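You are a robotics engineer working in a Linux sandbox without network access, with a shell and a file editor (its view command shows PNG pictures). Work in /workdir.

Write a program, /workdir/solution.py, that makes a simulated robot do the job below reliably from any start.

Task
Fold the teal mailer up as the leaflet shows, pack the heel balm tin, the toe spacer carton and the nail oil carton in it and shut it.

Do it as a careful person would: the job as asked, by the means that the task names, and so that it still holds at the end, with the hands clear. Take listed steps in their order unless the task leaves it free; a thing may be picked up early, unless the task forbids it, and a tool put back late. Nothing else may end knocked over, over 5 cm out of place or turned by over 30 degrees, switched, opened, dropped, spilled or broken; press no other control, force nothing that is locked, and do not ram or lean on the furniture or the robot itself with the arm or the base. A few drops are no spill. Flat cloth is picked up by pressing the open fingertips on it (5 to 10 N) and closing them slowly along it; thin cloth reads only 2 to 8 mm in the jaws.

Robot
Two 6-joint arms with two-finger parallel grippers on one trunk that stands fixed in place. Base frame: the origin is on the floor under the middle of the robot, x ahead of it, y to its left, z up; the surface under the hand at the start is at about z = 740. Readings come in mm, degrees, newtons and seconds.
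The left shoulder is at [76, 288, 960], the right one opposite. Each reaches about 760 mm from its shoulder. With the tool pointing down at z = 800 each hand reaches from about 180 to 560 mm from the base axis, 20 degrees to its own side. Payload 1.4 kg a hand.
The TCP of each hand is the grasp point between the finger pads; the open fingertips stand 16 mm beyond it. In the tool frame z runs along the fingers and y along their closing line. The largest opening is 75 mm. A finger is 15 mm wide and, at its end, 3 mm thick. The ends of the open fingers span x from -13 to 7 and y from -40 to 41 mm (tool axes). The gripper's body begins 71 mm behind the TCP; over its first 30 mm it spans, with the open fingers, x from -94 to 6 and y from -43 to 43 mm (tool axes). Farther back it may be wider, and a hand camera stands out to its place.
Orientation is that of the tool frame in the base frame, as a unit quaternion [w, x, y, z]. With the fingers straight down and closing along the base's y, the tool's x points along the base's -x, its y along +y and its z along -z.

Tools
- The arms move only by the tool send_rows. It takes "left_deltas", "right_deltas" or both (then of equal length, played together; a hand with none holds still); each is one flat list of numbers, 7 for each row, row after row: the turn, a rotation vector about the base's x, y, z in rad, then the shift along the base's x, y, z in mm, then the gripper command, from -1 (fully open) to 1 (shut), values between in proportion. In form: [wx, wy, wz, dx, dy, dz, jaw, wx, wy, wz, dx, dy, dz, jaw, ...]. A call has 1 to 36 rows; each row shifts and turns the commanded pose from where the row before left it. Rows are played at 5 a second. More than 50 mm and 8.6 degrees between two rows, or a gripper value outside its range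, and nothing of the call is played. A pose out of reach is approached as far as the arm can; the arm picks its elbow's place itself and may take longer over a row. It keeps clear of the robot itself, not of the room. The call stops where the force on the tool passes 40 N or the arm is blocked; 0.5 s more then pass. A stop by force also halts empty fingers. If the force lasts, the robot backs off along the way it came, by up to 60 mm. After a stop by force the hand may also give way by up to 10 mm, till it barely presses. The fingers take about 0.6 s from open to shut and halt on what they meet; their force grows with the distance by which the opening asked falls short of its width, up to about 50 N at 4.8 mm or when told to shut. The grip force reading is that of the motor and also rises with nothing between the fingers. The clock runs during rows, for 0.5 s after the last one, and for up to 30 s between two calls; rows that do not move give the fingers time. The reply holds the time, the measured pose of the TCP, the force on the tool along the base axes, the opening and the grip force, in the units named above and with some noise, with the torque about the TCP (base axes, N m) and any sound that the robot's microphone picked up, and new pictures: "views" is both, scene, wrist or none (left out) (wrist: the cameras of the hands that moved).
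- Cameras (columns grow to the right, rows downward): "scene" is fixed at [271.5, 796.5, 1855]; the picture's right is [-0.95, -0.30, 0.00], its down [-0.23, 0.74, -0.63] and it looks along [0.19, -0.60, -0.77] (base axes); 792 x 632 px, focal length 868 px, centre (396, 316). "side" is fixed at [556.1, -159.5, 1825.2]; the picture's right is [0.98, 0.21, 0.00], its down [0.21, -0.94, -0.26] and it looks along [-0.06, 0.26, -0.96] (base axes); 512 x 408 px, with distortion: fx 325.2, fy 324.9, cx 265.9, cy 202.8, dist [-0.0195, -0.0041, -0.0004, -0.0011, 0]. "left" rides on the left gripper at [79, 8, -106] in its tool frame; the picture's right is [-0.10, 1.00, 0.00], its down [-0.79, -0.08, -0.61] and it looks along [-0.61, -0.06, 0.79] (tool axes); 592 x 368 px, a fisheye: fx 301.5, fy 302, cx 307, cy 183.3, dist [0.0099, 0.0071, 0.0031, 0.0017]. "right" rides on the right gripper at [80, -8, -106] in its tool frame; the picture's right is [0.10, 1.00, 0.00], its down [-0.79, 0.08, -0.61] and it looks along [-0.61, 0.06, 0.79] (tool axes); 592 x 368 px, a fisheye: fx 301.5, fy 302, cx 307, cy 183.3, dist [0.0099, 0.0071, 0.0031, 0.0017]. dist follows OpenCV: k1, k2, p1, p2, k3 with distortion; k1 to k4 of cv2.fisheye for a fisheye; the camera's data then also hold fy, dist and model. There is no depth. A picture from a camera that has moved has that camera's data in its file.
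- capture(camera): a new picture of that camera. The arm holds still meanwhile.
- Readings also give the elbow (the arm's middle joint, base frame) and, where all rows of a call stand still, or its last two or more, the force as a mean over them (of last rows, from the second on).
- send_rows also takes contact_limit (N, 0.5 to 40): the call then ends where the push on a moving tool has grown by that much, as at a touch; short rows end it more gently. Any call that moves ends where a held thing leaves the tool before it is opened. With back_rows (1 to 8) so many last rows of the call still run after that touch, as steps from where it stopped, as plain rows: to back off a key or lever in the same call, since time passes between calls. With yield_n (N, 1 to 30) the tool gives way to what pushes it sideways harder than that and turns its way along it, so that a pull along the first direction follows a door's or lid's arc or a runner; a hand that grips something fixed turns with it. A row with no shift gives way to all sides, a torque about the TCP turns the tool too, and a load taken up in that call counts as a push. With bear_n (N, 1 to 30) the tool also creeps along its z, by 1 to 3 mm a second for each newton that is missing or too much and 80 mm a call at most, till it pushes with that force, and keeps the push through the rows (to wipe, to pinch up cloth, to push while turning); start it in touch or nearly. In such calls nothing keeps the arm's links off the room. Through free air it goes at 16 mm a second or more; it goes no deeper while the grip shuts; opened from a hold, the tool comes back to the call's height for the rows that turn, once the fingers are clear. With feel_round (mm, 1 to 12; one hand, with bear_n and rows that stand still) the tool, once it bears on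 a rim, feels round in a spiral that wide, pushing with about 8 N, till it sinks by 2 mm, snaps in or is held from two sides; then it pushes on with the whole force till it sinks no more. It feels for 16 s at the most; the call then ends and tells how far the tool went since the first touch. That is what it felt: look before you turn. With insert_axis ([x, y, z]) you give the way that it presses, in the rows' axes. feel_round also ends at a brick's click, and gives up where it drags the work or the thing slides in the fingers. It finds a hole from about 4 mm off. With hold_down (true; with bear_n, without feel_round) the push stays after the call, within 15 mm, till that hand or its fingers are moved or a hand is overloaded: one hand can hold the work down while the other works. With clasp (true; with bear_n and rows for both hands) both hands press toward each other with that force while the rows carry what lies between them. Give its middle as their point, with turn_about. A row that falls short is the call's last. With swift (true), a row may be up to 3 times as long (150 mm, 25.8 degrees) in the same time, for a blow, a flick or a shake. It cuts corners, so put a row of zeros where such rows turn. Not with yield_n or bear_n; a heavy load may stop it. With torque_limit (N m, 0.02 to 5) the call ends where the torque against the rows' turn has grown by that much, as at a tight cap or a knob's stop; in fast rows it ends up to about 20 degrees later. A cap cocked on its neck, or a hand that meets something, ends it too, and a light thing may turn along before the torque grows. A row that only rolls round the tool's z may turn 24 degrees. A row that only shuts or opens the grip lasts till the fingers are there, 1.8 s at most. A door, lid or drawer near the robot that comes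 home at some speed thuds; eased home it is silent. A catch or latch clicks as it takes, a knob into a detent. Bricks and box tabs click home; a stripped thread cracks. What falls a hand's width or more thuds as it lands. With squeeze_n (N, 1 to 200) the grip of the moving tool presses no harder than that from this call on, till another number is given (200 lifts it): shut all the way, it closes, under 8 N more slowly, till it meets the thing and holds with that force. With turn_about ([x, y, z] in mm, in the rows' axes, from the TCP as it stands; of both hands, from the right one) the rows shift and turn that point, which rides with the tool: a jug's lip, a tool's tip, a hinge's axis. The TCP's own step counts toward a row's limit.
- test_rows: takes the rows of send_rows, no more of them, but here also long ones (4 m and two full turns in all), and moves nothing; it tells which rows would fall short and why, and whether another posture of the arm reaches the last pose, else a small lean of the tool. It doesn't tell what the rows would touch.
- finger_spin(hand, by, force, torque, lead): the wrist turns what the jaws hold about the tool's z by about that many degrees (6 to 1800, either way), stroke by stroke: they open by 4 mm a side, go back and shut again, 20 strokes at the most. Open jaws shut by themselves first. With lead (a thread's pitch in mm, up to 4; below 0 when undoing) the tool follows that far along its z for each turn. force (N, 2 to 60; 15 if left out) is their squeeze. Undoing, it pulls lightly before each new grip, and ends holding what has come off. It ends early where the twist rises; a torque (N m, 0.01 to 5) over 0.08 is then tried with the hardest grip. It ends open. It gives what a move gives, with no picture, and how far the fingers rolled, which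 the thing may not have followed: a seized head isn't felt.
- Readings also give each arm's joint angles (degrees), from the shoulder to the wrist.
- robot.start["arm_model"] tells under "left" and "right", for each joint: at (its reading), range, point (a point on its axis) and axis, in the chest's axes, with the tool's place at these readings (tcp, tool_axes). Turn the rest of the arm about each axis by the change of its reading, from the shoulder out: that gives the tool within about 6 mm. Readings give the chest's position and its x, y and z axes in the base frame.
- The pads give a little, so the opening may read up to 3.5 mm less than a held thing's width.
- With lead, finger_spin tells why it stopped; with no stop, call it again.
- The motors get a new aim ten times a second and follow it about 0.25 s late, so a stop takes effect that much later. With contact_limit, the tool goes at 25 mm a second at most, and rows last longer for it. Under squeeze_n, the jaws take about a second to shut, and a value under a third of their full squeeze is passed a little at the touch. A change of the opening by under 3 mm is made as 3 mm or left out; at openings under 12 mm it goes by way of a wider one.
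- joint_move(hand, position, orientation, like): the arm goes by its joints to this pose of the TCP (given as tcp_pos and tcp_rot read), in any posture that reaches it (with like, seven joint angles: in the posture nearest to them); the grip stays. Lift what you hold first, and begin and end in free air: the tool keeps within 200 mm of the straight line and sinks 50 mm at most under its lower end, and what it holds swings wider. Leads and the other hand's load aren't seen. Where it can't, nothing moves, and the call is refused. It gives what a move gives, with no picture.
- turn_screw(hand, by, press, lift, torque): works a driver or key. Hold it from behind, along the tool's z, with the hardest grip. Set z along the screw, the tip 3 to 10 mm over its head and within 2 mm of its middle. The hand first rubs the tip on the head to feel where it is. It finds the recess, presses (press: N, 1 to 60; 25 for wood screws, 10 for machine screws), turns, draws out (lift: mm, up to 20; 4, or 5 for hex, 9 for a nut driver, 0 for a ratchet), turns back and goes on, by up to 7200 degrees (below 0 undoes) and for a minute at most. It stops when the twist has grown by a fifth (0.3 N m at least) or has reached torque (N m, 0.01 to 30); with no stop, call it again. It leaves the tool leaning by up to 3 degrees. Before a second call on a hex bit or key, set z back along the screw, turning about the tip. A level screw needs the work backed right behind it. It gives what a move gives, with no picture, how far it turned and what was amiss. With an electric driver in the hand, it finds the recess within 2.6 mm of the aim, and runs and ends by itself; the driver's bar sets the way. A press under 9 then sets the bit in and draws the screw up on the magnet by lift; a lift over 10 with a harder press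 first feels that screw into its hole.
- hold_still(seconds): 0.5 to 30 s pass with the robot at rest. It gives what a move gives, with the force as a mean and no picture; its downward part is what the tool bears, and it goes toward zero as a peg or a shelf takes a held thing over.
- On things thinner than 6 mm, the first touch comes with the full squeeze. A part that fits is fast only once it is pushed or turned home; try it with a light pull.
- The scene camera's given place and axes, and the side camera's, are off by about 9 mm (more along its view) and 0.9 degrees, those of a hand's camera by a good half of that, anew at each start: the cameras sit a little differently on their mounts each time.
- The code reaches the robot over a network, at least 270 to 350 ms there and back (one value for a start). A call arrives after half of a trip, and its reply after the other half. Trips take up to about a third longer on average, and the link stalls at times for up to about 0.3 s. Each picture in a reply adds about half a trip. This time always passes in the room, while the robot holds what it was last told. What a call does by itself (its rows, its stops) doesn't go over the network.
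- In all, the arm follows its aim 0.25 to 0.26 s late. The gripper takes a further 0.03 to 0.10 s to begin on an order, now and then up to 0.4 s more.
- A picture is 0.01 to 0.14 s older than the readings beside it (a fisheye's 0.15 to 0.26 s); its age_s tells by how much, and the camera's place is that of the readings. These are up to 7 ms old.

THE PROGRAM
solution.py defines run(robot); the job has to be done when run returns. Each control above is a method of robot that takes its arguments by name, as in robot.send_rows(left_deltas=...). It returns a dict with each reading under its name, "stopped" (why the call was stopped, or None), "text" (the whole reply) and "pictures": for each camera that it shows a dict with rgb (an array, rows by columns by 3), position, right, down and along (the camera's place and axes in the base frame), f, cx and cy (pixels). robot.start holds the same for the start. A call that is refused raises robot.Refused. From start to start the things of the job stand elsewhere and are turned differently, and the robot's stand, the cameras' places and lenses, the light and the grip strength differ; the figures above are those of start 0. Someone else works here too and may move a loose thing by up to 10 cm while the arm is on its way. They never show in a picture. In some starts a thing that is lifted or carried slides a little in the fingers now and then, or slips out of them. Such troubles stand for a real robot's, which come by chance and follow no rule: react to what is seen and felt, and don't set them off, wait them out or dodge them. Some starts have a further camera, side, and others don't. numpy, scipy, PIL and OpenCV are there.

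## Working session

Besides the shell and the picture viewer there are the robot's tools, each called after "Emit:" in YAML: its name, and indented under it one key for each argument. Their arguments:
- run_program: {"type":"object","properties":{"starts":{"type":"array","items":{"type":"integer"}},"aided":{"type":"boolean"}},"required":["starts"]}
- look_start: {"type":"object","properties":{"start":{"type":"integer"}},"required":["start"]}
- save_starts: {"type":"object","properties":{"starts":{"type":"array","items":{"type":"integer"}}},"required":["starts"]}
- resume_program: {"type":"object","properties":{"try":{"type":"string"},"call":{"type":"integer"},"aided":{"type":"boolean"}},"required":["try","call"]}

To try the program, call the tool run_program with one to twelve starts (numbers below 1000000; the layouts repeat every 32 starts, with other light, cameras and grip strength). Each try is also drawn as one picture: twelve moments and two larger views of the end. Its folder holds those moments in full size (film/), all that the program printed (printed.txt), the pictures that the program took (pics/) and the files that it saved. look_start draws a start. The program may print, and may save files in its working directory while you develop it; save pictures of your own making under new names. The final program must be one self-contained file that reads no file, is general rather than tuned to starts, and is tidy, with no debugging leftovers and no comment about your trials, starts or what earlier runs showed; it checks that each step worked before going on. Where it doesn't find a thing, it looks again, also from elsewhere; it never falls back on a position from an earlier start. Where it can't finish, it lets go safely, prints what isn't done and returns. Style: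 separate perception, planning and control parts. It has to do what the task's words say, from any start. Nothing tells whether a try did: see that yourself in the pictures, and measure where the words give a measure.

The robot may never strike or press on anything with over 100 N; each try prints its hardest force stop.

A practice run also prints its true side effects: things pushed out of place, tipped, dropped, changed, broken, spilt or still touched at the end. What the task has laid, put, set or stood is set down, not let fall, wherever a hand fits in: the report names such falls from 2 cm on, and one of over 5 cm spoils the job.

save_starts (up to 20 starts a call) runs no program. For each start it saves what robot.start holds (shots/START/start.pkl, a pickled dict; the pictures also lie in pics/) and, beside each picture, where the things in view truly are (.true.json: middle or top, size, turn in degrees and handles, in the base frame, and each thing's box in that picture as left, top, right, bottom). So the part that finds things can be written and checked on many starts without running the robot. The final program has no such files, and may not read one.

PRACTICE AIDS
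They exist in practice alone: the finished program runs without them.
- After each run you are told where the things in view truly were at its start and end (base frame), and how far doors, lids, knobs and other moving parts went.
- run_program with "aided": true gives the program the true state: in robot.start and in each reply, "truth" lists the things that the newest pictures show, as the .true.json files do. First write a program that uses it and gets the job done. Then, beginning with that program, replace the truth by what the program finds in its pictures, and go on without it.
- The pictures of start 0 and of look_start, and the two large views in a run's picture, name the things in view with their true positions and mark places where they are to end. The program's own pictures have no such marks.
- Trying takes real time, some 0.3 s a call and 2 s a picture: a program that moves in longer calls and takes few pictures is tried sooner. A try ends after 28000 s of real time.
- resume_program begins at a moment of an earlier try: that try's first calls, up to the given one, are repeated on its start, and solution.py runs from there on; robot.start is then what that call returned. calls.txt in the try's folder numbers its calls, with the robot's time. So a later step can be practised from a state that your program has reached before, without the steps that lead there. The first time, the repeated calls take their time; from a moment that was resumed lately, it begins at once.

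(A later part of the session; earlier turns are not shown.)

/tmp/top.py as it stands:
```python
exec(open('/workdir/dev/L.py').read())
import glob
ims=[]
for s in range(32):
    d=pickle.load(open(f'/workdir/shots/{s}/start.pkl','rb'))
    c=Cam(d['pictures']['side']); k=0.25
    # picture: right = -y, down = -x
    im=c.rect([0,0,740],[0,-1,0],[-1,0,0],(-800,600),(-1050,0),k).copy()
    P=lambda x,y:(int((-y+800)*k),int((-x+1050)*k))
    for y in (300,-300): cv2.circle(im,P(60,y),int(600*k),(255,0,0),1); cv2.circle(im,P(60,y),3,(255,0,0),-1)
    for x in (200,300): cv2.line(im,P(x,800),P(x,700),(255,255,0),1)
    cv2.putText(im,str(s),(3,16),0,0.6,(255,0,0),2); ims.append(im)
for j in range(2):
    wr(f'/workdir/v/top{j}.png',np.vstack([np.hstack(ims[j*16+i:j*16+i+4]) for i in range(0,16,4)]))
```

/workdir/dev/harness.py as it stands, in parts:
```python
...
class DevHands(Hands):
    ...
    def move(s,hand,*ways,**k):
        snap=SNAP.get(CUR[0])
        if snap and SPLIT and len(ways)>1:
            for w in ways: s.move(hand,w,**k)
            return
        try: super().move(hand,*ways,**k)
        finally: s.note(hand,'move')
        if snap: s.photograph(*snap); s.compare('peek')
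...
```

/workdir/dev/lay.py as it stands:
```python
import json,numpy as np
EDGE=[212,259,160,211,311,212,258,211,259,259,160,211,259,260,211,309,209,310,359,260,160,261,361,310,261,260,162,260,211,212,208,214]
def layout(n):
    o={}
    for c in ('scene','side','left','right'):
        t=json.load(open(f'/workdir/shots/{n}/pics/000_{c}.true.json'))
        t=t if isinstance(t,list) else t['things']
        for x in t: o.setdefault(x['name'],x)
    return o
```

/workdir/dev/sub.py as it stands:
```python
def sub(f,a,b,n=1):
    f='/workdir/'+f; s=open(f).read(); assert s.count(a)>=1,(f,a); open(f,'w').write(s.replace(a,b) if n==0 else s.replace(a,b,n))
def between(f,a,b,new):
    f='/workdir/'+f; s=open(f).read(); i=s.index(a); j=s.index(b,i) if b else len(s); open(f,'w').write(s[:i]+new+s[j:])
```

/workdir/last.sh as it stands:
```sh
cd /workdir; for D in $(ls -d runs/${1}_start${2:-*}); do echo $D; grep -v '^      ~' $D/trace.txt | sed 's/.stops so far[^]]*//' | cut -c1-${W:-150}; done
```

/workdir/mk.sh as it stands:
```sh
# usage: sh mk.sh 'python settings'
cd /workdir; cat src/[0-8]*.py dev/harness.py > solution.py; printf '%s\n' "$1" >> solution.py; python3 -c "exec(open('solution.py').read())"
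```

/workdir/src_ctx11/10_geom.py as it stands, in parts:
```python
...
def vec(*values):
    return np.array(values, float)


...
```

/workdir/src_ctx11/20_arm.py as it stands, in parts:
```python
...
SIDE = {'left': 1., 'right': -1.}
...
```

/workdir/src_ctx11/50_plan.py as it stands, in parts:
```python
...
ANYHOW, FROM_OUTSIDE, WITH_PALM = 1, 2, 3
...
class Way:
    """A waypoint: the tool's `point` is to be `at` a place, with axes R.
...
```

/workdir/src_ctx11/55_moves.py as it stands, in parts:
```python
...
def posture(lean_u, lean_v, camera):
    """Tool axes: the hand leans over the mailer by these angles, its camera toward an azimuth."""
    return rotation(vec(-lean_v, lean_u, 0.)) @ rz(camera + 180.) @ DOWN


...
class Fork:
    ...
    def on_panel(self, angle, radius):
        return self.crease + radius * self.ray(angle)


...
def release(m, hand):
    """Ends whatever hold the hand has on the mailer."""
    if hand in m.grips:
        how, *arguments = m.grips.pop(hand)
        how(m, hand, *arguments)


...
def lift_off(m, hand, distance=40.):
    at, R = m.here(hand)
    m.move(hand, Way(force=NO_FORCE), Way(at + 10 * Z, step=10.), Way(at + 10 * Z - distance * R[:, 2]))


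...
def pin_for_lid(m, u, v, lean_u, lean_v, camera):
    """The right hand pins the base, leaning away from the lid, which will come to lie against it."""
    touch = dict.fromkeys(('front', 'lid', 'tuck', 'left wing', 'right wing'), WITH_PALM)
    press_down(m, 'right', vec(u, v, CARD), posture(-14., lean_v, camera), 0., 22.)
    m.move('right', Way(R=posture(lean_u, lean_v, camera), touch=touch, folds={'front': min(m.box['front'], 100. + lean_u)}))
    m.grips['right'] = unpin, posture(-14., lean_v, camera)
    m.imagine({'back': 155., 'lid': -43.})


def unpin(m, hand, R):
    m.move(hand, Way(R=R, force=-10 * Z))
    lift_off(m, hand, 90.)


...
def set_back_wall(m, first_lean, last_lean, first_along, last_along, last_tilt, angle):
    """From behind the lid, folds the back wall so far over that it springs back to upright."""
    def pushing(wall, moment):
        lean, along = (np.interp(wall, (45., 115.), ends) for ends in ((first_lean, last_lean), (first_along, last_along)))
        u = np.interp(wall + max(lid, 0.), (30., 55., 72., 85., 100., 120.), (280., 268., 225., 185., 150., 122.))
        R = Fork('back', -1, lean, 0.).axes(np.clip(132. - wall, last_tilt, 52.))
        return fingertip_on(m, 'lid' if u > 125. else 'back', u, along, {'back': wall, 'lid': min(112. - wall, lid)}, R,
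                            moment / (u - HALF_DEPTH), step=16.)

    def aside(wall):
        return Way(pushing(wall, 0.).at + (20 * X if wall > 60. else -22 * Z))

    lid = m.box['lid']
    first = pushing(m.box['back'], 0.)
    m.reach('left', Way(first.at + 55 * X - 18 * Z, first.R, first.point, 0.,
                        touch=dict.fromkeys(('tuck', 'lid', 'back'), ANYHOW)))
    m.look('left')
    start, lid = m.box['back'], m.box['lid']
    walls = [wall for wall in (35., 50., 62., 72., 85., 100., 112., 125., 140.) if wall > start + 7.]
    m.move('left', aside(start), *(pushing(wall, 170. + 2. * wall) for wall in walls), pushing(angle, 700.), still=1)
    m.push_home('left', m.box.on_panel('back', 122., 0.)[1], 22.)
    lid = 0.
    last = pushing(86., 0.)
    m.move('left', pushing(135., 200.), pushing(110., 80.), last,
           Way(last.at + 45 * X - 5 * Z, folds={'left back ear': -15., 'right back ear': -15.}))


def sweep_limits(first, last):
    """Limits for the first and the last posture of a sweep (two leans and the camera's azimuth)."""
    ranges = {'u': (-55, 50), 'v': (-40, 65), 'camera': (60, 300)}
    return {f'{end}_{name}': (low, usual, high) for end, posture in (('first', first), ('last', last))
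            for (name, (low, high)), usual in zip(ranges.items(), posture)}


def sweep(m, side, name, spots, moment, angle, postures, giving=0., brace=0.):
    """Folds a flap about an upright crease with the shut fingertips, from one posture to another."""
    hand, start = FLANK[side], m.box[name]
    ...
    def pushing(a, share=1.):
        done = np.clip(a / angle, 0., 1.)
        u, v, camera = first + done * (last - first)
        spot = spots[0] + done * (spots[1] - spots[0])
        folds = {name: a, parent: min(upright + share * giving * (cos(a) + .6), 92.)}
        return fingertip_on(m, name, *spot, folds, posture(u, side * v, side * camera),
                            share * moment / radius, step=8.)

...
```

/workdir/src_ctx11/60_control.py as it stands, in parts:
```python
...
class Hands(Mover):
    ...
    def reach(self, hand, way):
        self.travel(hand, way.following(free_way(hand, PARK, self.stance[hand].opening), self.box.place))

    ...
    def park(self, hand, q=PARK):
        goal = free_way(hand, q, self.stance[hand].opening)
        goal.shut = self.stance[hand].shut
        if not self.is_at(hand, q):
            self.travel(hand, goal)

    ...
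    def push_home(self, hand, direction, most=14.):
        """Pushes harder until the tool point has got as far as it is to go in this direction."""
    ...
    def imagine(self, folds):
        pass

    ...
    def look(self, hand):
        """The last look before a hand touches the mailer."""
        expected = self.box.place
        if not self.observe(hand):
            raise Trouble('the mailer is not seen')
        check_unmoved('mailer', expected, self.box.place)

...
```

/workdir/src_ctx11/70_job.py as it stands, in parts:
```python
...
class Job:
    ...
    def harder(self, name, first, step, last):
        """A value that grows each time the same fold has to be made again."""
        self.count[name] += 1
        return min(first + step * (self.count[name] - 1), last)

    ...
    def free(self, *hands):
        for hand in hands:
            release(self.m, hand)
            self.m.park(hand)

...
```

View /workdir/v/a.png

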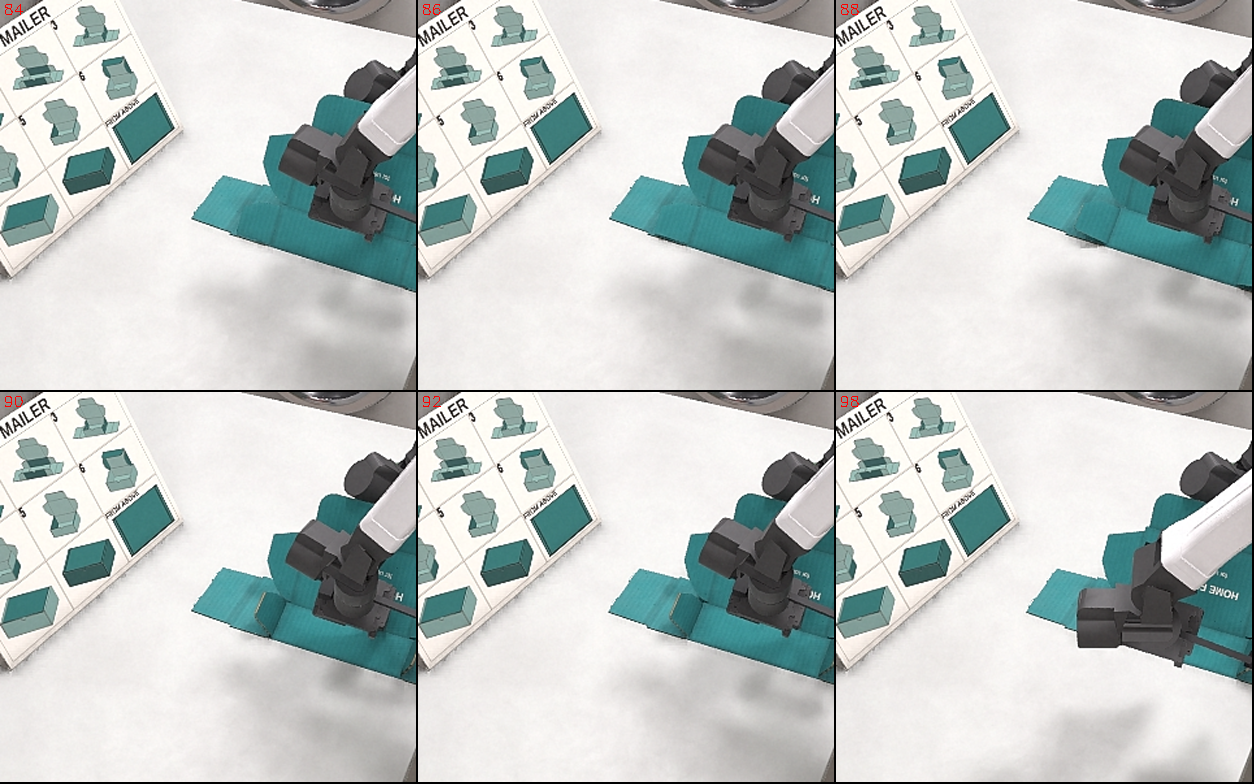

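```bash
cd /workdir && sed -n '/def hold_for_lid\|def pin_for_lid/,/^def sweep_limits/p' src_ctx9/55_moves.py | head -90; sed -n '/def back_stands/,/def open_ears/p' src_ctx9/70_job.py; cat src/52_places.py
```

```text
def pin_for_lid(m, u, v, lean_u, lean_v, camera):
    """The right hand pins the base where the lid won't meet it."""
    press_down(m, 'right', u, v, posture(lean_u, lean_v, camera), 22.)
    m.grips['right'] = lift_off, 90.
    m.imagine({'back': 103., 'lid': 3.})


@tunable(lean=(-25, 0, 45), azimuth=(180, 185, 200))
def lift_lid(m, lean, azimuth, push=8., angle=55.):
    """The outer finger's pad bears on the far edge of a wing and takes it up by friction."""
    fork = Fork('back', -1, lean, 0.)
    fork.azimuth = azimuth
    inward, edge, wide, tilt = heading(azimuth), vec(230., 110., 0.), 45., 8.
    m.reach('left', Way(edge - 14 * inward + 30 * Z, fork.axes(tilt), fork.outer(wide), wide, touch={'left wing': ANYHOW}))
    m.look('left')

    def lifted(wall, push, lift):
        folds = {'back': wall, 'lid': min(.7 * wall, 4. * lift)}
        spot, normal = m.box.folded(folds).on_panel('left wing', *edge[:2])
        toward = unit(vec(HALF_DEPTH, 65., 0.) - spot)
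        return Way(spot, fork.axes(tilt - .5 * (wall + folds['lid'])), force=push * toward + lift * normal,
                   folds=folds, step=12.)

    m.move('left', Way(edge - 14 * inward + 8 * Z, step=10.), Way(edge - 14 * inward + Z, force=-4 * Z, step=2.),
           Way(edge + Z, force=4 * inward - 3 * Z, rows=4), Way(force=push * inward - 2 * Z, rows=2))
    m.move('left', *(lifted(wall, push, 1.8) for wall in (3., 9., 18., 30., 42., angle)),
           lifted(.7 * angle, push, .8), lifted(rest_after(angle - 15.), 0., 0.))
    at, R = m.here('left')
    m.move('left', Way(at - 15 * inward - 40 * R[:, 2]))


def behind_lid(m, lean, along, wall, u, moment):
    """The waypoint at which the left fingertips, behind the lid at u, hold the back wall at this angle."""
    R = Fork('back', -1, lean, 0.).axes(np.clip(132. - wall, 10., 52.))
    folds = {'back': wall, 'lid': moment / 30. * (u - 124.7) / (u - HALF_DEPTH)}
    return fingertip_on(m, 'lid', u, along, folds, R, moment / (u - HALF_DEPTH), step=18.)


def get_behind_lid(m, lean, along, u):
    first = behind_lid(m, lean, along, m.box['back'], u, 0.)
    m.reach('left', Way(first.at + 55 * X - 18 * Z, first.R, first.point, 0.,
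                        touch=dict.fromkeys(('tuck', 'lid', 'back'), ANYHOW)))
    m.look('left')
    wall = m.box['back']
    m.move('left', Way(behind_lid(m, lean, along, wall, u, 0.).at + (20 * X if wall > 60. else -22 * Z)))


def leave_lid(m, lean, along, rest):
    last = behind_lid(m, lean, along, rest, 255. if rest < 65. else 170., 0.)
    m.move('left', last, Way(last.at + 45 * X - 5 * Z))


@tunable(lean=(-25, 16, 25), along=(10, 50, 60))
def raise_back_wall(m, lean, along):
    """With the base pinned, sweeps the lid over as far as the pinning hand allows."""
    get_behind_lid(m, lean, along, 280.)
    path = [(m.box['back'] + 15., 278.), (56., 270.), (72., 240.), (85., 205.), (95., 180.), (104., 165.)]
    m.move('left', *(behind_lid(m, lean, along, wall, u, 330.) for wall, u in path))
    m.move('left', behind_lid(m, lean, along, 90., 190., 200.), behind_lid(m, lean, along, 70., 230., 100.))
    leave_lid(m, lean, along, rest_after(92.))


@tunable(lean=(-25, 10, 25), along=(15, 51, 65), stop_lean_u=(-60, -48, -35), stop_lean_v=(-25, 12, 25),
         stop_camera=(40, 76, 140))
def set_back_wall(m, lean, along, stop_lean_u, stop_lean_v, stop_camera, angle):
    """Folds the back wall so far over that it springs back to upright; the right hand stops the mailer."""
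    R = posture(stop_lean_u, stop_lean_v, stop_camera)

    def stop():
        return m.box.on_panel('front', -HALF_DEPTH - 22., along)[0] - CARD / 2 * X

    def pushing(wall, moment):
        u = np.interp(wall, (45., 72., 82., 95., 115., 137.), (255., 190., 165., 152., 146., 138.))
        return behind_lid(m, lean, along, wall, u, moment)

    m.reach('right', Way(stop() - 20 * X + 20 * Z, R, tip_corner(R, X), 0., touch={'front': ANYHOW}))
    m.look('right')
    m.move('right', Way(stop() - 10 * X), Way(stop(), step=5.), Way(force=X))
    get_behind_lid(m, lean, along, np.interp(m.box['back'], (45., 80.), (255., 175.)))
    start = m.box['back']
    walls = [start + 9.] + [wall for wall in (72., 82., 95., 115., 137.) if wall > start + 14.]
    m.move('left', *(pushing(wall, min(7. * (wall - start), 440.)) for wall in walls), still=1, brace=.8)
    m.move('right', Way(stop() - 60 * X + 15 * Z, force=NO_FORCE))
    m.park('right')
    m.move('left', behind_lid(m, lean, along, angle, 128., 700.), still=1)
    m.push_home('left', m.box.on_panel('back', 128., along)[1], 22.)
    m.move('left', *(behind_lid(m, lean, along, wall, 135., moment) for wall, moment in ((135., 250.), (105., 100.))))
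    m.box['left back ear'] = m.box['right back ear'] = -22.
    leave_lid(m, lean, along, 88.)

    def back_stands(self):
        return self.box['back'] > max(86.5 - 2. * self.count['back'], UPRIGHT)

    def back_wall(self):
        pinned, raised = 'right' in self.m.grips, self.box['back'] > 36.
        if not pinned and self.bring(FOR_END_WALLS, 2.):
            return
        if raised:
            self.free('right')
            return self.perform(set_back_wall, angle=self.harder('back', 155., 3., 161.))
        if not pinned:
            self.perform(pin_for_lid)
        if self.box['back'] + .6 * self.box['lid'] < 10.:
            self.perform(lift_lid, push=self.harder('lift', 8., 1., 11.))
        else:
            self.perform(raise_back_wall)

    def open_ears(self, side):
# ======================================================================
# Planning: where on the table the mailer is worked on
# ======================================================================

class Station:
    """A place at which some folds come easy, how much each of x, y and yaw matters, and
    the spots (panel, u, v) around the mailer that the fingers need there."""

    def __init__(self, ideal, scale, elbow_room=()):
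        self.ideal, self.scale, self.elbow_room = vec(*ideal), vec(*scale), elbow_room

    def awkwardness(self, places):
        off = places - self.ideal
        return np.linalg.norm(np.c_[off[:, :2], wrap(off[:, 2])] / self.scale, axis=1)


FOR_END_WALLS = Station((415, 120, 89), (35, 70, 5), [('base', -150, v) for v in (-50, 0, 50)])
FOR_SIDE_WALLS = Station((380, 70, 0), (30, 60, 6), [('right inner', u, -265) for u in (-25, 10)])
FOR_THE_LID = Station((400, 85, 3), (18, 35, 7))


class Floorplan:
    """The part of the table, from its near edge to a far limit, on which the mailer may be slid."""

    ROOM = 15.

    def __init__(self, near, far):
        self.near, self.far = near, far

    def leeway(self, m, places, spots=()):
        """The room that the mailer, folded as it is, would have at each place."""
        R, p = panel_frames(m.box.angles)
        rim = apply(R[EDGE_PANEL[::3]], EDGE_POINT[::3]) + p[EDGE_PANEL[::3]]
        rim = np.vstack([rim] + [m.box.on_panel(*spot)[0] for spot in spots])
        points = rim @ transposed(rz(places[:, 2])) + (places * (X + Y) + TABLE_Z * Z)[:, None]
        rooms = [block.gap(points) for block in m.blocks if not m.box.holds(block)]
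        rooms += [self.far - points[..., 0], points[..., 0] - 130.]
        return np.minimum(np.min(rooms, (0, 2)), places[:, 0] - self.near - 35.)

    def cost(self, m, station, places):
        overhang = (self.near - places[:, 0] + HALF_DEPTH * np.abs(cos(places[:, 2]))
                    + HALF_WIDTH * np.abs(sin(places[:, 2])))
        crowding = self.ROOM - self.leeway(m, places, station.elbow_room)
        return station.awkwardness(places) + np.maximum(overhang - 5., 0.) / 10. + np.maximum(crowding / 5., 0.) ** 2

    def better_place(self, m, station, gain):
        """The best place for a station, or None if the mailer stands about as well already."""
        grid = itertools.product(np.arange(-20., 121., 10.), np.arange(-60., 261., 20.), np.arange(-1.5, 1.6, .5))
        places = station.ideal + np.array(list(grid)) * (1., 1., station.scale[2])
        costs = self.cost(m, station, places)
        if self.cost(m, station, m.box.place[None])[0] < costs.min() + gain:
            return None
        return places[np.argmin(costs)]

    def route(self, m, goal):
        """Places by which the mailer slides to a goal clear of everything else."""
        start = m.box.place
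        change = vec(*(goal - start)[:2], wrap(goal[2] - start[2]))
        share = np.linspace(0., 1., 17)[1:, None]
        wanted = np.minimum(self.leeway(m, start[None]) + 60. * share[:, 0] - 5., self.ROOM)
        rated = []
        for bulge in itertools.product((0, -25, 25, -50, 50), range(0, 201, 25), (0, -.1, .1, -.2, .2)):
            places = start + share * change + 4. * share * (1. - share) * bulge * vec(1., 1., change[2])
            lack = np.maximum(wanted - self.leeway(m, places), 0.).sum()
            rated.append((20. * lack + np.abs(bulge) @ (1., 1., 200.), places[1::2]))
        return min(rated, key=lambda entry: entry[0])[1]
```

```bash
cd /workdir && python3 - <<'EOF'
exec(open('dev/sub.py').read())
f='src/55_moves.py'
sub(f,"""    m.grips['right'] = unpin, posture(-14., lean_v, camera)
    m.imagine({'back': 155., 'lid': -43.})


def unpin(m, hand, R):
    m.move(hand, Way(R=R, force=-10 * Z))
    lift_off(m, hand, 90.)
""","""    m.grips['right'] = lift_off, 140.
    m.imagine({'back': 142., 'lid': -30.})
""")
sub(f,'''    """From behind the lid, folds the back wall so far over that it springs back to upright."""
''','''    """From behind the lid, folds the back wall so far over that it springs back to upright.

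    Once the left hand bears down on the mailer through the wall, the right one gets out from under the lid.
    """
''')
between(f,"    def aside(wall):","def sweep_limits",'''    def aside(wall):
        return Way(pushing(wall, 0.).at + (20 * X if wall > 60. else -22 * Z))

    def bearing(wall, moment):
        way = pushing(wall, moment)
        way.force *= (.6, 1., 1.3)
        return way

    lid = m.box['lid']
    first = pushing(m.box['back'], 0.)
    m.reach('left', Way(first.at + 55 * X - 18 * Z, first.R, first.point, 0.,
                        touch=dict.fromkeys(('tuck', 'lid', 'back'), ANYHOW)))
    m.look('left')
    start, lid = m.box['back'], m.box['lid']
    walls = [wall for wall in (35., 50., 62., 72., 85., 100., 112., 125., 135.) if wall > start + 7.]
    m.move('left', aside(start), *(pushing(wall, 170. + 2. * wall) for wall in walls), bearing(142., 450.), still=1)
    release(m, 'right')
    m.park('right')
    m.move('left', bearing(angle, 600.), still=1)
    m.push_home('left', m.box.on_panel('back', 122., 0.)[1], 22.)
    lid = 0.
    last = pushing(86., 0.)
    m.move('left', bearing(135., 200.), pushing(110., 80.), last,
           Way(last.at + 45 * X - 5 * Z, folds={'left back ear': -30., 'right back ear': -30.}))


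''')
EOF
sed -n '/^def set_back_wall/,/^def sweep(/p' src/55_moves.py | tail -22; sh mk.sh "RESUME=('053_start1',60); FROM='fold up the back'; STOP='fold in'; SNAP={'set_back_wall':('scene',)}; MAXTRY=1
def prepare(job): job.m.grips['right']=lift_off,140.
def unpin(): pass"
```

```text
    m.look('left')
    start, lid = m.box['back'], m.box['lid']
    walls = [wall for wall in (35., 50., 62., 72., 85., 100., 112., 125., 135.) if wall > start + 7.]
    m.move('left', aside(start), *(pushing(wall, 170. + 2. * wall) for wall in walls), bearing(142., 450.), still=1)
    release(m, 'right')
    m.park('right')
    m.move('left', bearing(angle, 600.), still=1)
    m.push_home('left', m.box.on_panel('back', 122., 0.)[1], 22.)
    lid = 0.
    last = pushing(86., 0.)
    m.move('left', bearing(135., 200.), pushing(110., 80.), last,
           Way(last.at + 45 * X - 5 * Z, folds={'left back ear': -30., 'right back ear': -30.}))


def sweep_limits(first, last):
    """Limits for the first and the last posture of a sweep (two leans and the camera's azimuth)."""
    ranges = {'u': (-55, 50), 'v': (-40, 65), 'camera': (60, 300)}
    return {f'{end}_{name}': (low, usual, high) for end, posture in (('first', first), ('last', last))
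            for (name, (low, high)), usual in zip(ranges.items(), posture)}


def sweep(m, side, name, spots, moment, angle, postures, giving=0., brace=0.):
```

Emit:
resume_program:
  try: "053_start1"
  call: 60
  aided: true

```text
start 1: the program ran to its end; ended at 183 s after 23 calls; force stops 0; side effects: none; picture: runs/056_start1/film.png
truly, at the start (base frame, mm): teal mailer middle [471.0, 233.0, 741.0], turned -78.0 degrees; heel balm tin middle [454.0, -249.0, 756.0], turned 8.0 degrees; teal mailer inside top [475.0, 234.0, 743.0], turned -78.0 degrees; toe spacer carton middle [435.0, -170.0, 756.0], turned 14.0 degrees; nail oil carton middle [418.0, -97.0, 757.0], turned 19.0 degrees; teal mailer front wall middle [381.0, 213.0, 741.0], turned to 0.0 degrees (shut 90.0, open 0.0); teal mailer right front ear middle [409.0, 89.0, 741.0], turned to -0.0 degrees (shut 90.0, open 0.0); order board middle [436.0, -173.0, 744.0], turned 14.0 degrees; teal mailer left front ear middle [355.0, 338.0, 741.0], turned to -0.0 degrees (shut 90.0, open 0.0); teal mailer right outer wall middle [500.0, 101.0, 741.0], turned to 0.0 degrees (shut 90.0, open 0.0); teal mailer right wall top middle [507.0, 67.0, 741.0], turned to 0.0 degrees (shut 90.0, open 0.0); teal mailer left outer wall middle [443.0, 365.0, 741.0], turned to 0.0 degrees (shut 90.0, open 0.0); teal mailer right inner wall middle [515.0, 34.0, 741.0], turned to 0.0 degrees (shut 90.0, open 0.0); teal mailer back wall middle [562.0, 253.0, 741.0], turned to -0.0 degrees (shut 90.0, open 0.0); teal mailer left wall top middle [435.0, 399.0, 741.0], turned to 0.0 degrees (shut 90.0, open 0.0); teal mailer right back ear middle [588.0, 128.0, 741.0], turned to 0.0 degrees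 (shut 90.0, open 0.0)
truly, at the end (base frame, mm): teal mailer middle [415.0, 127.0, 742.0], turned 2.0 degrees; heel balm tin middle [454.0, -249.0, 756.0], turned 8.0 degrees; teal mailer inside top [415.0, 131.0, 743.0], turned 2.0 degrees; toe spacer carton middle [435.0, -170.0, 756.0], turned 14.0 degrees; nail oil carton middle [418.0, -97.0, 757.0], turned 19.0 degrees; teal mailer tuck flap middle [413.0, 196.0, 952.0], turned to -1.3 degrees (shut 90.0, open 0.0); teal mailer left lid wing middle [298.0, 188.0, 865.0], turned to 1.3 degrees (shut 90.0, open 0.0); teal mailer lid middle [413.0, 193.0, 864.0], turned to 0.5 degrees (shut 90.0, open 0.0); teal mailer left back ear middle [286.0, 191.0, 771.0], turned to -13.9 degrees (shut 90.0, open 0.0); teal mailer right lid wing middle [528.0, 197.0, 865.0], turned to 0.1 degrees (shut 90.0, open 0.0); teal mailer back wall middle [413.0, 190.0, 773.0], turned to 87.8 degrees (shut 90.0, open 0.0); order board middle [436.0, -173.0, 744.0], turned 14.0 degrees; teal mailer right back ear middle [539.0, 201.0, 771.0], turned to -13.9 degrees (shut 90.0, open 0.0); teal mailer left outer wall middle [280.0, 122.0, 742.0], turned to -0.0 degrees (shut 90.0, open 0.0); teal mailer left wall top middle [246.0, 121.0, 741.0], turned to -0.0 degrees (shut 90.0, open 0.0); teal mailer left inner wall middle [211.0, 119.0, 741.0], turned to -0.0 degrees (shut 90.0, open 0.0)
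truly, parts that move: teal mailer front wall turns from 90 (shut) to 0 (open) degrees: 0 at the start, 0 to 59.6 on the way, 59.6 at the end; teal mailer right front ear turns from 90 (shut) to 0 (open) degrees: -0 at the start, -4.6 to -0 on the way, -4.6 at the end; teal mailer left front ear turns from 90 (shut) to 0 (open) degrees: -0 at the start, -4.8 to -0 on the way, -4.6 at the end; teal mailer right outer wall turns from 90 (shut) to 0 (open) degrees: 0 at the start, 0 to 0.3 on the way, 0.3 at the end; teal mailer right wall top turns from 90 (shut) to 0 (open) degrees: 0 at the start, 0 to 0.1 on the way, 0.1 at the end; teal mailer left outer wall turns from 90 (shut) to 0 (open) degrees: 0 at the start, 0 to 0.4 on the way, -0 at the end; teal mailer right inner wall turns from 90 (shut) to 0 (open) degrees: 0 at the start, 0 to 0 on the way, 0 at the end; teal mailer back wall turns from 90 (shut) to 0 (open) degrees: -0 at the start, -0 to 149.6 on the way, 87.8 at the end
stopped
wall 12:19:47 12:21:20 calls 83 time 181.6 real 94
```

```bash
cd /workdir && cat runs/056_start1/trace.txt | cut -c1-150
```

```text
   [63] look lr 0.95 [414 148 88] err [-1 -1 -1]  
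# fold up the back wall @63 t=145 real=6
 = set_back_wall Lik=11@0/36 first_lean=18 last_lean=10 first_along=52 last_along=50 last_tilt=30 angle=155 
      ~64 travel l at [325 52 49] short [-1 -0 0] w 0.0
   [66] look l 0.81 [414 149 88] err [-1 -0 -1]  
      ~67 move l at [15 50 40] short [1 -3 -4] w 0.0
   [68] peek [414 149 88] err [-1 -0 -1] ba=139(+3) li=-14(-16) LBE=-8(+9) tu=-5(+5) 
      ~69 move r at [-115 53 121] short [0 0 1] w 0.0
   [70] peek [414 148 88] err [-1 0 -1] fr=59(-13) ba=142(+0) li=-1(-29) LBE=-12(+13) tu=-1(+2) 
      ~71 travel r at [-514 59 271] short [1 -1 1] w 0.0
      ~72 move l at [7 50 28] short [7 -1 -7] w 0.0
   [73] peek [415 136 90] err [-2 12 -3] ba=146(+9) LBE=-22(+23) 
      ~74 move l at [7 50 28] short [9 -2 -5] w 0.0
   [75] peek [415 136 90] err [-2 12 -3] LBE=-28(+29) RBE=-28(+27) 
      ~76 move l at [7 50 28] short [9 -1 -4] w 0.0
   [77] peek [415 136 90] err [-2 12 -3] ba=150(+5) LBE=-32(+34) RBE=-32(+32) 
      ~78 move l at [116 51 117] short [-1 1 2] w 0.0
   [79] peek [415 127 92] err [-2 21 -5] ba=88(-2) LBE=-14(-16) RBE=-14(-16) 
      ~80 travel l at [208 98 271] short [0 -1 -1] w 0.0
   [83] look lr 0.93 moved[1 -27 5] [415 127 92] err [-1 -5 -1]  
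stopped
wall 12:19:47 12:21:20 calls 83 time 181.6 real 94
```

```bash
cd /workdir && python3 - <<'EOF'
exec(open('dev/sub.py').read())
f='src/55_moves.py'
sub(f,"""    def bearing(wall, moment):
        way = pushing(wall, moment)
        way.force *= (.6, 1., 1.3)
        return way
""","""    def bearing(wall, forth, down):
        way = pushing(wall, 0.)
        way.force = vec(-forth, 0., -down)
        return way
""")
sub(f,"bearing(142., 450.), still=1)","bearing(142., 2., 8.), still=1)")
sub(f,"""    m.move('left', bearing(angle, 600.), still=1)
    m.push_home('left', m.box.on_panel('back', 122., 0.)[1], 22.)""","""    m.move('left', bearing(angle, .5, 15.), still=1)
    m.push_home('left', -Z, 24.)""")
sub(f,"bearing(135., 200.), pushing(110., 80.)","bearing(135., .5, 3.), pushing(110., 50.)")
sub(f,"'left back ear': -30., 'right back ear': -30.","'left back ear': -22., 'right back ear': -22.")
sub('src/70_job.py',"self.harder('back', 155., 3., 161.))\n        self.free(*SIDE)","self.harder('back', 157., 3., 163.))")
EOF
sh mk.sh "RESUME=('053_start1',60); FROM='fold up the back'; STOP='fold in the right'; SNAP={'set_back_wall':('scene',)}; MAXTRY=4
def prepare(job): job.m.grips['right']=lift_off,140.
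def unpin(): pass"
```

```text
(no output)
```

Emit:
resume_program:
  try: "053_start1"
  call: 60
  aided: true

```text
start 1: the program ran to its end; ended at 280 s after 57 calls; force stops 0; side effects: parcel front is still touched; picture: runs/057_start1/film.png
truly, at the start (base frame, mm): teal mailer middle [471.0, 233.0, 741.0], turned -78.0 degrees; heel balm tin middle [454.0, -249.0, 756.0], turned 8.0 degrees; teal mailer inside top [475.0, 234.0, 743.0], turned -78.0 degrees; toe spacer carton middle [435.0, -170.0, 756.0], turned 14.0 degrees; nail oil carton middle [418.0, -97.0, 757.0], turned 19.0 degrees; teal mailer front wall middle [381.0, 213.0, 741.0], turned to 0.0 degrees (shut 90.0, open 0.0); teal mailer right front ear middle [409.0, 89.0, 741.0], turned to -0.0 degrees (shut 90.0, open 0.0); order board middle [436.0, -173.0, 744.0], turned 14.0 degrees; teal mailer left front ear middle [355.0, 338.0, 741.0], turned to -0.0 degrees (shut 90.0, open 0.0); teal mailer right outer wall middle [500.0, 101.0, 741.0], turned to 0.0 degrees (shut 90.0, open 0.0); teal mailer right wall top middle [507.0, 67.0, 741.0], turned to 0.0 degrees (shut 90.0, open 0.0); teal mailer left outer wall middle [443.0, 365.0, 741.0], turned to 0.0 degrees (shut 90.0, open 0.0); teal mailer right inner wall middle [515.0, 34.0, 741.0], turned to 0.0 degrees (shut 90.0, open 0.0); teal mailer back wall middle [562.0, 253.0, 741.0], turned to -0.0 degrees (shut 90.0, open 0.0); teal mailer left wall top middle [435.0, 399.0, 741.0], turned to 0.0 degrees (shut 90.0, open 0.0); teal mailer right back ear middle [588.0, 128.0, 741.0], turned to 0.0 degrees (shut 90.0, open 0.0)
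truly, at the end (base frame, mm): teal mailer middle [362.0, 211.0, 742.0], turned -93.0 degrees; heel balm tin middle [454.0, -249.0, 756.0], turned 8.0 degrees; teal mailer inside top [366.0, 211.0, 743.0], turned -93.0 degrees; toe spacer carton middle [435.0, -170.0, 756.0], turned 14.0 degrees; nail oil carton middle [418.0, -97.0, 757.0], turned 19.0 degrees; teal mailer right front ear middle [289.0, 88.0, 771.0], turned to -4.5 degrees (shut 90.0, open 0.0); teal mailer front wall middle [298.0, 215.0, 773.0], turned to 85.6 degrees (shut 90.0, open 0.0); teal mailer right outer wall middle [354.0, 77.0, 742.0], turned to 0.4 degrees (shut 90.0, open 0.0); teal mailer right wall top middle [353.0, 42.0, 742.0], turned to 0.0 degrees (shut 90.0, open 0.0); teal mailer back wall middle [428.0, 208.0, 773.0], turned to 80.7 degrees (shut 90.0, open 0.0); teal mailer right back ear middle [436.0, 84.0, 769.0], turned to -33.5 degrees (shut 90.0, open 0.0); teal mailer right inner wall middle [351.0, 7.0, 742.0], turned to 0.0 degrees (shut 90.0, open 0.0); teal mailer left front ear middle [331.0, 314.0, 774.0], turned to 87.0 degrees (shut 90.0, open 0.0); teal mailer right lid wing middle [437.0, 92.0, 864.0], turned to 0.1 degrees (shut 90.0, open 0.0); teal mailer lid middle [443.0, 207.0, 863.0], turned to -0.5 degrees (shut 90.0, open 0.0); teal mailer left back ear middle [407.0, 313.0, 776.0], turned to 82.3 degrees (shut 90.0, open 0.0)
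truly, parts that move: teal mailer front wall turns from 90 (shut) to 0 (open) degrees: 0 at the start, 0 to 86.5 on the way, 85.6 at the end; teal mailer right front ear turns from 90 (shut) to 0 (open) degrees: -0 at the start, -4.6 to -0 on the way, -4.5 at the end; teal mailer left front ear turns from 90 (shut) to 0 (open) degrees: -0 at the start, -4.8 to 166.5 on the way, 87 at the end; teal mailer right outer wall turns from 90 (shut) to 0 (open) degrees: 0 at the start, 0 to 0.4 on the way, 0.4 at the end; teal mailer right wall top turns from 90 (shut) to 0 (open) degrees: 0 at the start, 0 to 0.1 on the way, 0 at the end; teal mailer left outer wall turns from 90 (shut) to 0 (open) degrees: 0 at the start, 0 to 0.4 on the way, 0 at the end; teal mailer right inner wall turns from 90 (shut) to 0 (open) degrees: 0 at the start, 0 to 0 on the way, 0 at the end; teal mailer back wall turns from 90 (shut) to 0 (open) degrees: -0 at the start, -0 to 158.3 on the way, 80.7 at the end
stopped
wall 12:21:58 12:27:03 calls 117 time 278.3 real 306
```

```bash
cd /workdir && cat runs/057_start1/trace.txt | cut -c1-150 | head -24; W=150 sh last.sh 057 | tail -n +14; W=190 sh last.sh 053 7 | grep -v TEXT | sed -n '/bend the left wing/,$p' | head -30
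```

```text
   [63] look lr 0.95 [414 148 88] err [-1 -1 -1]  
# fold up the back wall @63 t=145 real=6
 = set_back_wall Lik=11@0/36 first_lean=18 last_lean=10 first_along=52 last_along=50 last_tilt=30 angle=157 
      ~64 travel l at [325 52 49] short [-1 -1 1] w 0.0
   [66] look l 0.86 [414 149 88] err [-1 0 -1]  
      ~67 move l at [15 50 40] short [1 -3 -3] w 0.0
   [68] peek [414 149 88] err [-1 -0 -1] ba=139(+3) li=-14(-16) LBE=-8(+9) tu=-4(+5) 
      ~69 move r at [-115 53 121] short [0 0 0] w 0.0
   [70] peek [414 149 88] err [-1 -0 -1] fr=59(-12) li=-1(-29) LBE=-11(+12) tu=-1(+2) 
      ~71 travel r at [-514 60 271] short [1 -0 0] w 0.0
      ~72 move l at [6 50 26] short [-5 -4 -8] w 0.0
   [73] peek [414 149 88] err [-1 -0 -1] ba=148(+9) LBE=-25(+26) RBE=-25(+24) 
      ~74 move l at [6 50 26] short [-4 -3 -5] w 0.0
   [75] peek [414 148 88] err [-1 0 -1] ba=152(+5) LBE=-38(+39) RBE=-38(+37) 
      ~76 move l at [6 50 26] short [-1 -3 -0] w 0.0
   [77] peek [414 148 88] err [-1 0 -1] ba=158(-1) LBE=-60(+62) RBE=-60(+60) 
      ~78 move l at [116 51 117] short [-0 -0 1] w 0.0
   [79] peek [415 139 90] err [-2 9 -3] ba=93(-7) LBE=-34(+12) RBE=-34(+12) 
      ~80 travel l at [208 98 271] short [1 -1 -0] w 0.0
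   [83] look lr 0.91 moved[1 -14 2] [415 140 90] err [-1 -5 -1]  
# fold in the left ears @83 t=182 real=87
 = carry Ltrunk=11@27/28 lean=10 along=64 tilt=12 left camera=1 [360 210 -3]
      ~84 travel l at [-114 64 68] short [2 2 1] w 48.4
   [86] look l 0.93 [415 139 90] err [-1 -4 -1]  
 = carry Ltrunk=11@27/28 lean=10 along=64 tilt=12 left camera=1 [360 210 -3]
   [86] look l 0.93 [415 139 90] err [-1 -4 -1]  
   [96] look lr 0.94 [356 213 -2] err [-1 -4 -1] fr=77(+2) ba=83(+1) 
# fold in the left ears @96 t=216 real=146
 = hold Lik=11@0/13 lean=30 along=-63 tilt=11 right camera=-1 
   [99] look r 0.93 [356 213 -2] err [-2 -3 -1]  
 = fold_front_ear Lbox=10@3/18 first_u=-11 first_v=40 first_camera=126 last_u=-3 last_v=36 last_camera=128 side=1 angle=159 
   [106] look l 0.95 [360 213 -2] err [-1 -2 -1] fr=85(-0) 
 = fold_back_ear Lbox=8@3/18 first_u=-1 first_v=38 first_camera=198 last_u=-22 last_v=31 last_camera=271 side=1 angle=159 
   [111] look l 0.87 [362 211 -3] err [-1 -1 -1]  
   [117] look lr 0.91 [362 211 -3] err [-1 -3 -1] LFE=87(-1) LBE=82(-2) 
stopped
wall 12:21:58 12:27:03 calls 117 time 278.3 real 306
# bend the left wing @328 t=745 real=1737
 = fold_wing Rik=-55@0/32 REFUSED lean=65 along=28 first_u=3 first_v=37 first_camera=196 last_u=-53 last_v=-18 last_camera=260 side=1 camera=-1  
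bend the left wing: there is no room to fold wing
   [331] look lr 0.90 [407 64 12] err [0 -1 -0]  
# bend the left wing @331 t=745 real=1748
 = fold_wing Rik=-55@0/32 REFUSED lean=65 along=28 first_u=3 first_v=34 first_camera=202 last_u=-53 last_v=-16 last_camera=264 side=1 camera=-1  
bend the left wing: there is no room to fold wing
   [334] look lr 0.90 [407 64 12] err [0 -1 -0]  
# bend the left wing @334 t=745 real=1759
 = fold_wing Rik=-54@0/32 REFUSED lean=65 along=28 first_u=3 first_v=34 first_camera=196 last_u=-53 last_v=-16 last_camera=258 side=1 camera=-1  
bend the left wing: there is no room to fold wing
   [337] look lr 0.89 [407 64 12] err [0 -1 -0]  
# bend the left wing @337 t=745 real=1770
 = fold_wing Rik=-54@0/32 REFUSED lean=65 along=28 first_u=3 first_v=34 first_camera=196 last_u=-53 last_v=-16 last_camera=258 side=1 camera=-1  
bend the left wing: there is no room to fold wing
   [340] look lr 0.90 [407 64 12] err [0 -1 -0]  
# bend the left wing @340 t=745 real=1782
 = fold_wing Rik=-54@0/32 REFUSED lean=65 along=28 first_u=3 first_v=34 first_camera=196 last_u=-53 last_v=-16 last_camera=258 side=1 camera=-1  
bend the left wing: there is no room to fold wing
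   [343] look lr 0.90 [407 64 12] err [1 -1 -0]  
# bend the left wing @343 t=745 real=1794
 = fold_wing Rik=-53@0/32 REFUSED lean=65 along=28 first_u=3 first_v=34 first_camera=196 last_u=-53 last_v=-16 last_camera=258 side=1 camera=-1  
bend the left wing: there is no room to fold wing
   [346] look lr 0.90 [407 64 12] err [1 -1 -0]  
# bend the left wing @346 t=745 real=1807
 = fold_wing Rik=-53@0/32 REFUSED lean=65 along=28 first_u=3 first_v=34 first_camera=196 last_u=-53 last_v=-16 last_camera=258 side=1 camera=-1  
bend the left wing: there is no room to fold wing
   [349] look lr 0.89 [407 64 12] err [1 -1 -0]  
# bend the left wing @349 t=745 real=1816
 = fold_wing Rik=-53@0/32 REFUSED lean=65 along=28 first_u=3 first_v=34 first_camera=196 last_u=-53 last_v=-16 last_camera=258 side=1 camera=-1  
```

```bash
cd /workdir && cat dev/off.py | head -60; cat dev/x_pin.py; W=190 sh last.sh 053 7 | grep -v TEXT | sed -n '/lock the left/,/bend the left wing/p' | grep -v spot | head -50
```

```text
"""offline helpers"""
import glob,sys,time,pickle,json
for f in sorted(glob.glob('/workdir/src/[0-8]*.py')): exec(compile(open(f).read(),f,'exec'))
np.set_printoptions(precision=1,suppress=True,linewidth=200)
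sys.path.insert(0,'/workdir/dev')
from lay import EDGE,layout
COLS=['Lik','Lbox','Ltab','Lblk','Ltrunk','Rik','Rbox','Rtab','Rblk','Rtrunk','arms']
def board(n):
    t=layout(n)['toe spacer carton']; return Block((*t['centre'][:2],t['yaw']+90),(120,65),26)
def world(place,folds={},blocks=()):
    return Mover(Mailer(place).folded(folds),{h:free_way(h,PARK,75.) for h in SIDE},list(blocks))
def start_place(n):
    m=layout(n)['teal mailer']; return (*m['centre'][:2],m['yaw']+90)
def why(w,move,c,k=3):
    r=Rehearsal(w); move(r,**c); M=r.margins(); o=np.argsort(M.min(0))[:k]
    return ' '.join(f'{COLS[i]}={M[:,i].min():.0f}@{M[:,i].argmin()}/{len(M)}' for i in o)
def show(c): return 'dict('+', '.join(f'{k}={round(v) if isinstance(v,(float,np.floating)) else v!r}' for k,v in c.items() if k not in('route',))+')'
def search(w,move,fixed,n=60,trials=250,enough=20,seed=0,keep=None):
    rng=np.random.default_rng(seed); seeds=[]
    for i in range(n):
        c={k:rng.uniform(*v) for k,v in move.limits.items()}
        c.update({k:(v[rng.integers(len(v))] if isinstance(v,tuple) else v) for k,v in fixed.items()}); seeds.append(c)
    return tune(w,move,seeds,enough,trials)
def draw(box,hands,az,el,size=(300,270),k=.62,ctr=(0,0,80),label=''):
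    f=rz(az)@ry(el)@X; r=rz(az)@-Y; d=np.cross(f,r); im=np.full((size[1],size[0],3),255,np.uint8)
    pr=lambda P:np.round((np.c_[(P-ctr)@r,(P-ctr)@d]*k+np.array(size)/2)*8).astype(np.int32)
    it=[]; Rs,ps=panel_frames(box.angles); T,o=frame_of(box.place)
    for i,pn in enumerate(PANELS):
        P=pn.corners@Rs[i].T+ps[i]; it.append(((P@f).mean()+(1000 if P[:,2].max()<3 else 0),pr(P),(200,200,90)))
    bp=lambda x,y,z:[(a,b,c) for a in x for b in y for c in z]
    lv=((16,-6,3),(0,-20,7),(-20,-48,14),(-30,-62,18),(-45,-94,24),(-62,-94,24))
    for (p,R,w),col in zip(hands,((90,90,230),(240,110,110))):
        parts=[bp((x0,7),(s*w/2,s*(w/2+t0)),(z0,))+bp((x1,7),(s*w/2,s*(w/2+t1)),(z1,)) for s in (1,-1) for (z0,x0,t0),(z1,x1,t1) in zip(lv,lv[1:])]
        parts+=[bp((-94,6),(-43,43),(-62,-85)),[(-44+33*np.cos(a),33*np.sin(a),z) for a in np.arange(8)*np.pi/4 for z in (-85,-200)],bp((-15,),(-6,6),(-128,-140))+bp((75,),(-6,6),(-108,-120)),bp((70,95),(-18,18),(-98,-124))]
        for P in parts:
            P=(np.array(P,float)@R.T+p-o)@T; it.append(((P@f).mean(),cv2.convexHull(pr(P))[:,0],col))
    for _,poly,col in sorted(it,key=lambda t:-t[0]):
        ov=im.copy(); cv2.fillPoly(ov,[poly],col,cv2.LINE_AA,3); im=cv2.addWeighted(im,.4,ov,.6,0); cv2.polylines(im,[poly],True,(40,40,40),1,cv2.LINE_AA,3)
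    cv2.putText(im,label,(2,12),0,.42,(0,0,0),1); return im
def film(w,move,c,idx=None,views=((-90,0),(0,89)),out='/workdir/v/f.png',n=6):
    r=Rehearsal(w); move(r,**c); M=r.margins()
    pl,an=(np.concatenate([s[k] for s in r.samples]) for k in('places','angles')); H={h:[np.concatenate(x) for x in zip(*(s[h] for s in r.samples))] for h in SIDE}
    idx=idx or np.linspace(0,len(pl)-1,n).astype(int)
    cv2.imwrite(out,np.vstack([np.hstack([draw(Mailer(pl[i],an[i]),[(H[h][0][i],H[h][1][i],H[h][2][i]) for h in SIDE],*v,label=f'{i} {COLS[M[i].argmin()]} {M[i].min():.0f}') for i in idx]) for v in views]))
def go(w,move,fixed,seeds=None,**k):
    if seeds: c,l=tune(w,move,[{**x,**fixed} for x in seeds],k.get('enough',16),k.get('trials',150))
    else: c,l=search(w,move,fixed,**{**dict(n=30,trials=120,enough=16),**k})
    print(move.__name__,show(c),round(l),why(w,move,c)); go.c=c
    r=Rehearsal(w); move(r,**c); return r
def route(a,b,bulge=0,n=6):
    a,b=vec(*a),vec(*b); return [a+(b-a)*s+vec(0,bulge*np.sin(np.pi*s),0) for s in np.arange(1,n+1)/n]
import os; os.environ['OPENBLAS_NUM_THREADS']='1'
exec(open('/workdir/dev/top.py').read().split("if __name")[0])
@tunable(**pin_for_lid.limits,**lift_lid.limits,**set_back_wall.limits)
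def allb(m,**k):
    pin_for_lid(m,**{n:k[n] for n in pin_for_lid.limits})
    lift_lid(m,**{n:k[n] for n in lift_lid.limits}); m.box['back']=15; m.box['lid']=0
    set_back_wall(m,angle=155,**{n:k[n] for n in set_back_wall.limits})
for pl in eval(sys.argv[1]):
    b=Mailer(vec(*pl)); b['front']=76
    m=Mover(b,{h:free_way(h,PARK,40.) for h in SIDE},[])
    c,room=tune(m,allb,[{}],enough=8.,trials=300)
    m2=Mover(b.moved(vec(*pl)).folded({'front':20}),dict(m.stance),[]); _,r2=tune(m2,set_front_wall,[dict(hand='left',camera=1,angle=150.)])
    print(pl,why(m,allb,c,2),' '.join(f'{v:.0f}' for v in list(c.values())),'front',round(r2),flush=True)
# lock the left side wall @224 t=510 real=1204
 = raise_side_wall Rtab=19@1/21 lean=29 along=-8 side=1 
   [230] look l 0.93 [381 93 0] err [-2 -1 -0] fr=90(+0) 
   [239] look lr 0.85 moved[8 -6 -1] [390 101 -0] err [-3 -14 -1]  TILT 3
# lock the left side wall @239 t=543 real=1308
 = roll_side_wall Rbox=17@0/25 lean=49 along=36 first_lean=29 side=1 
   [242] look l 0.84 [389 101 -0] err [-3 -10 -1] LO=41(-1) LT=1(+28) LI=1(-26) TILT 2
   [263] look lr 0.84 [389 97 -1] err [-3 -3 -0] LBE=90(+0) LO=90(+0) LT=90(-3) LI=90(+3) 
# pack the toe spacer carton @263 t=603 real=1475
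 = slide Lbox=17@0/9 right [400 85 3]
   [267] look lr 0.89 moved[-5 8 -0] [396 96 3] err [-1 -2 -0]  
# pack the toe spacer carton @267 t=611 real=1500
   [277] look lr 0.89 moved[11 -31 9] [406 64 12] err [-0 -2 -0]  
# pack the toe spacer carton @277 t=630 real=1542
   board [461 -294 -58] q 0.61 [463 -290 744] -148.0
 = pack Rbox=5@17/22 lean=35 tilt=3 skew=1 u=-4 shift=0 swing=-3 more_lean=-4 more_tilt=6 flip=0 facing=180 v=-53 
   [279] look_at toe  [463 -294 214] top 25 q 0.57 true [464 -293 756] -148.0 tilt 0
   [285] look r 0.87 [406 64 12] err [-1 -3 0]  
   [291] look lr 0.88 [407 64 12] err [-0 -1 -0]  
   [294] look lr 0.90 [407 64 12] err [-0 -1 -0]  
# pack the nail oil carton @294 t=668 real=1615
   board [461 -293 -58] q 0.56 [463 -290 744] -148.0
 = pack Rbox=10@17/22 lean=38 tilt=-2 skew=0 u=-4 shift=-0 swing=2 more_lean=-4 more_tilt=-6 flip=0 facing=180 v=53 
   [296] look_at nail [501 -359 -142] top 26 q 0.56 true [504 -356 757] -143.0 tilt 0
   [302] look r 0.90 [407 64 12] err [-2 1 -0]  
   [308] look lr 0.88 [407 64 12] err [-0 -0 -0]  
   [311] look lr 0.89 [407 64 12] err [-0 -0 -0]  
# pack the heel balm tin @311 t=705 real=1671
   board [464 -293 -58] q 0.58 [463 -290 744] -148.0
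 = pack Rbox=6@17/22 lean=20 tilt=0 skew=-1 u=-1 shift=-0 swing=-0 more_lean=-4 more_tilt=1 flip=150 facing=-90 v=2 
   [313] look_at heel [420 -226 57] top 25 q 0.73 true [421 -224 756] -153.0 tilt 0
   [319] look r 0.71 [407 64 12] err [-2 -2 0]  
   [325] look lr 0.89 [407 64 12] err [0 -1 -0]  
   [328] look lr 0.89 [407 64 12] err [0 -1 -0]  
# bend the left wing @328 t=745 real=1737
```

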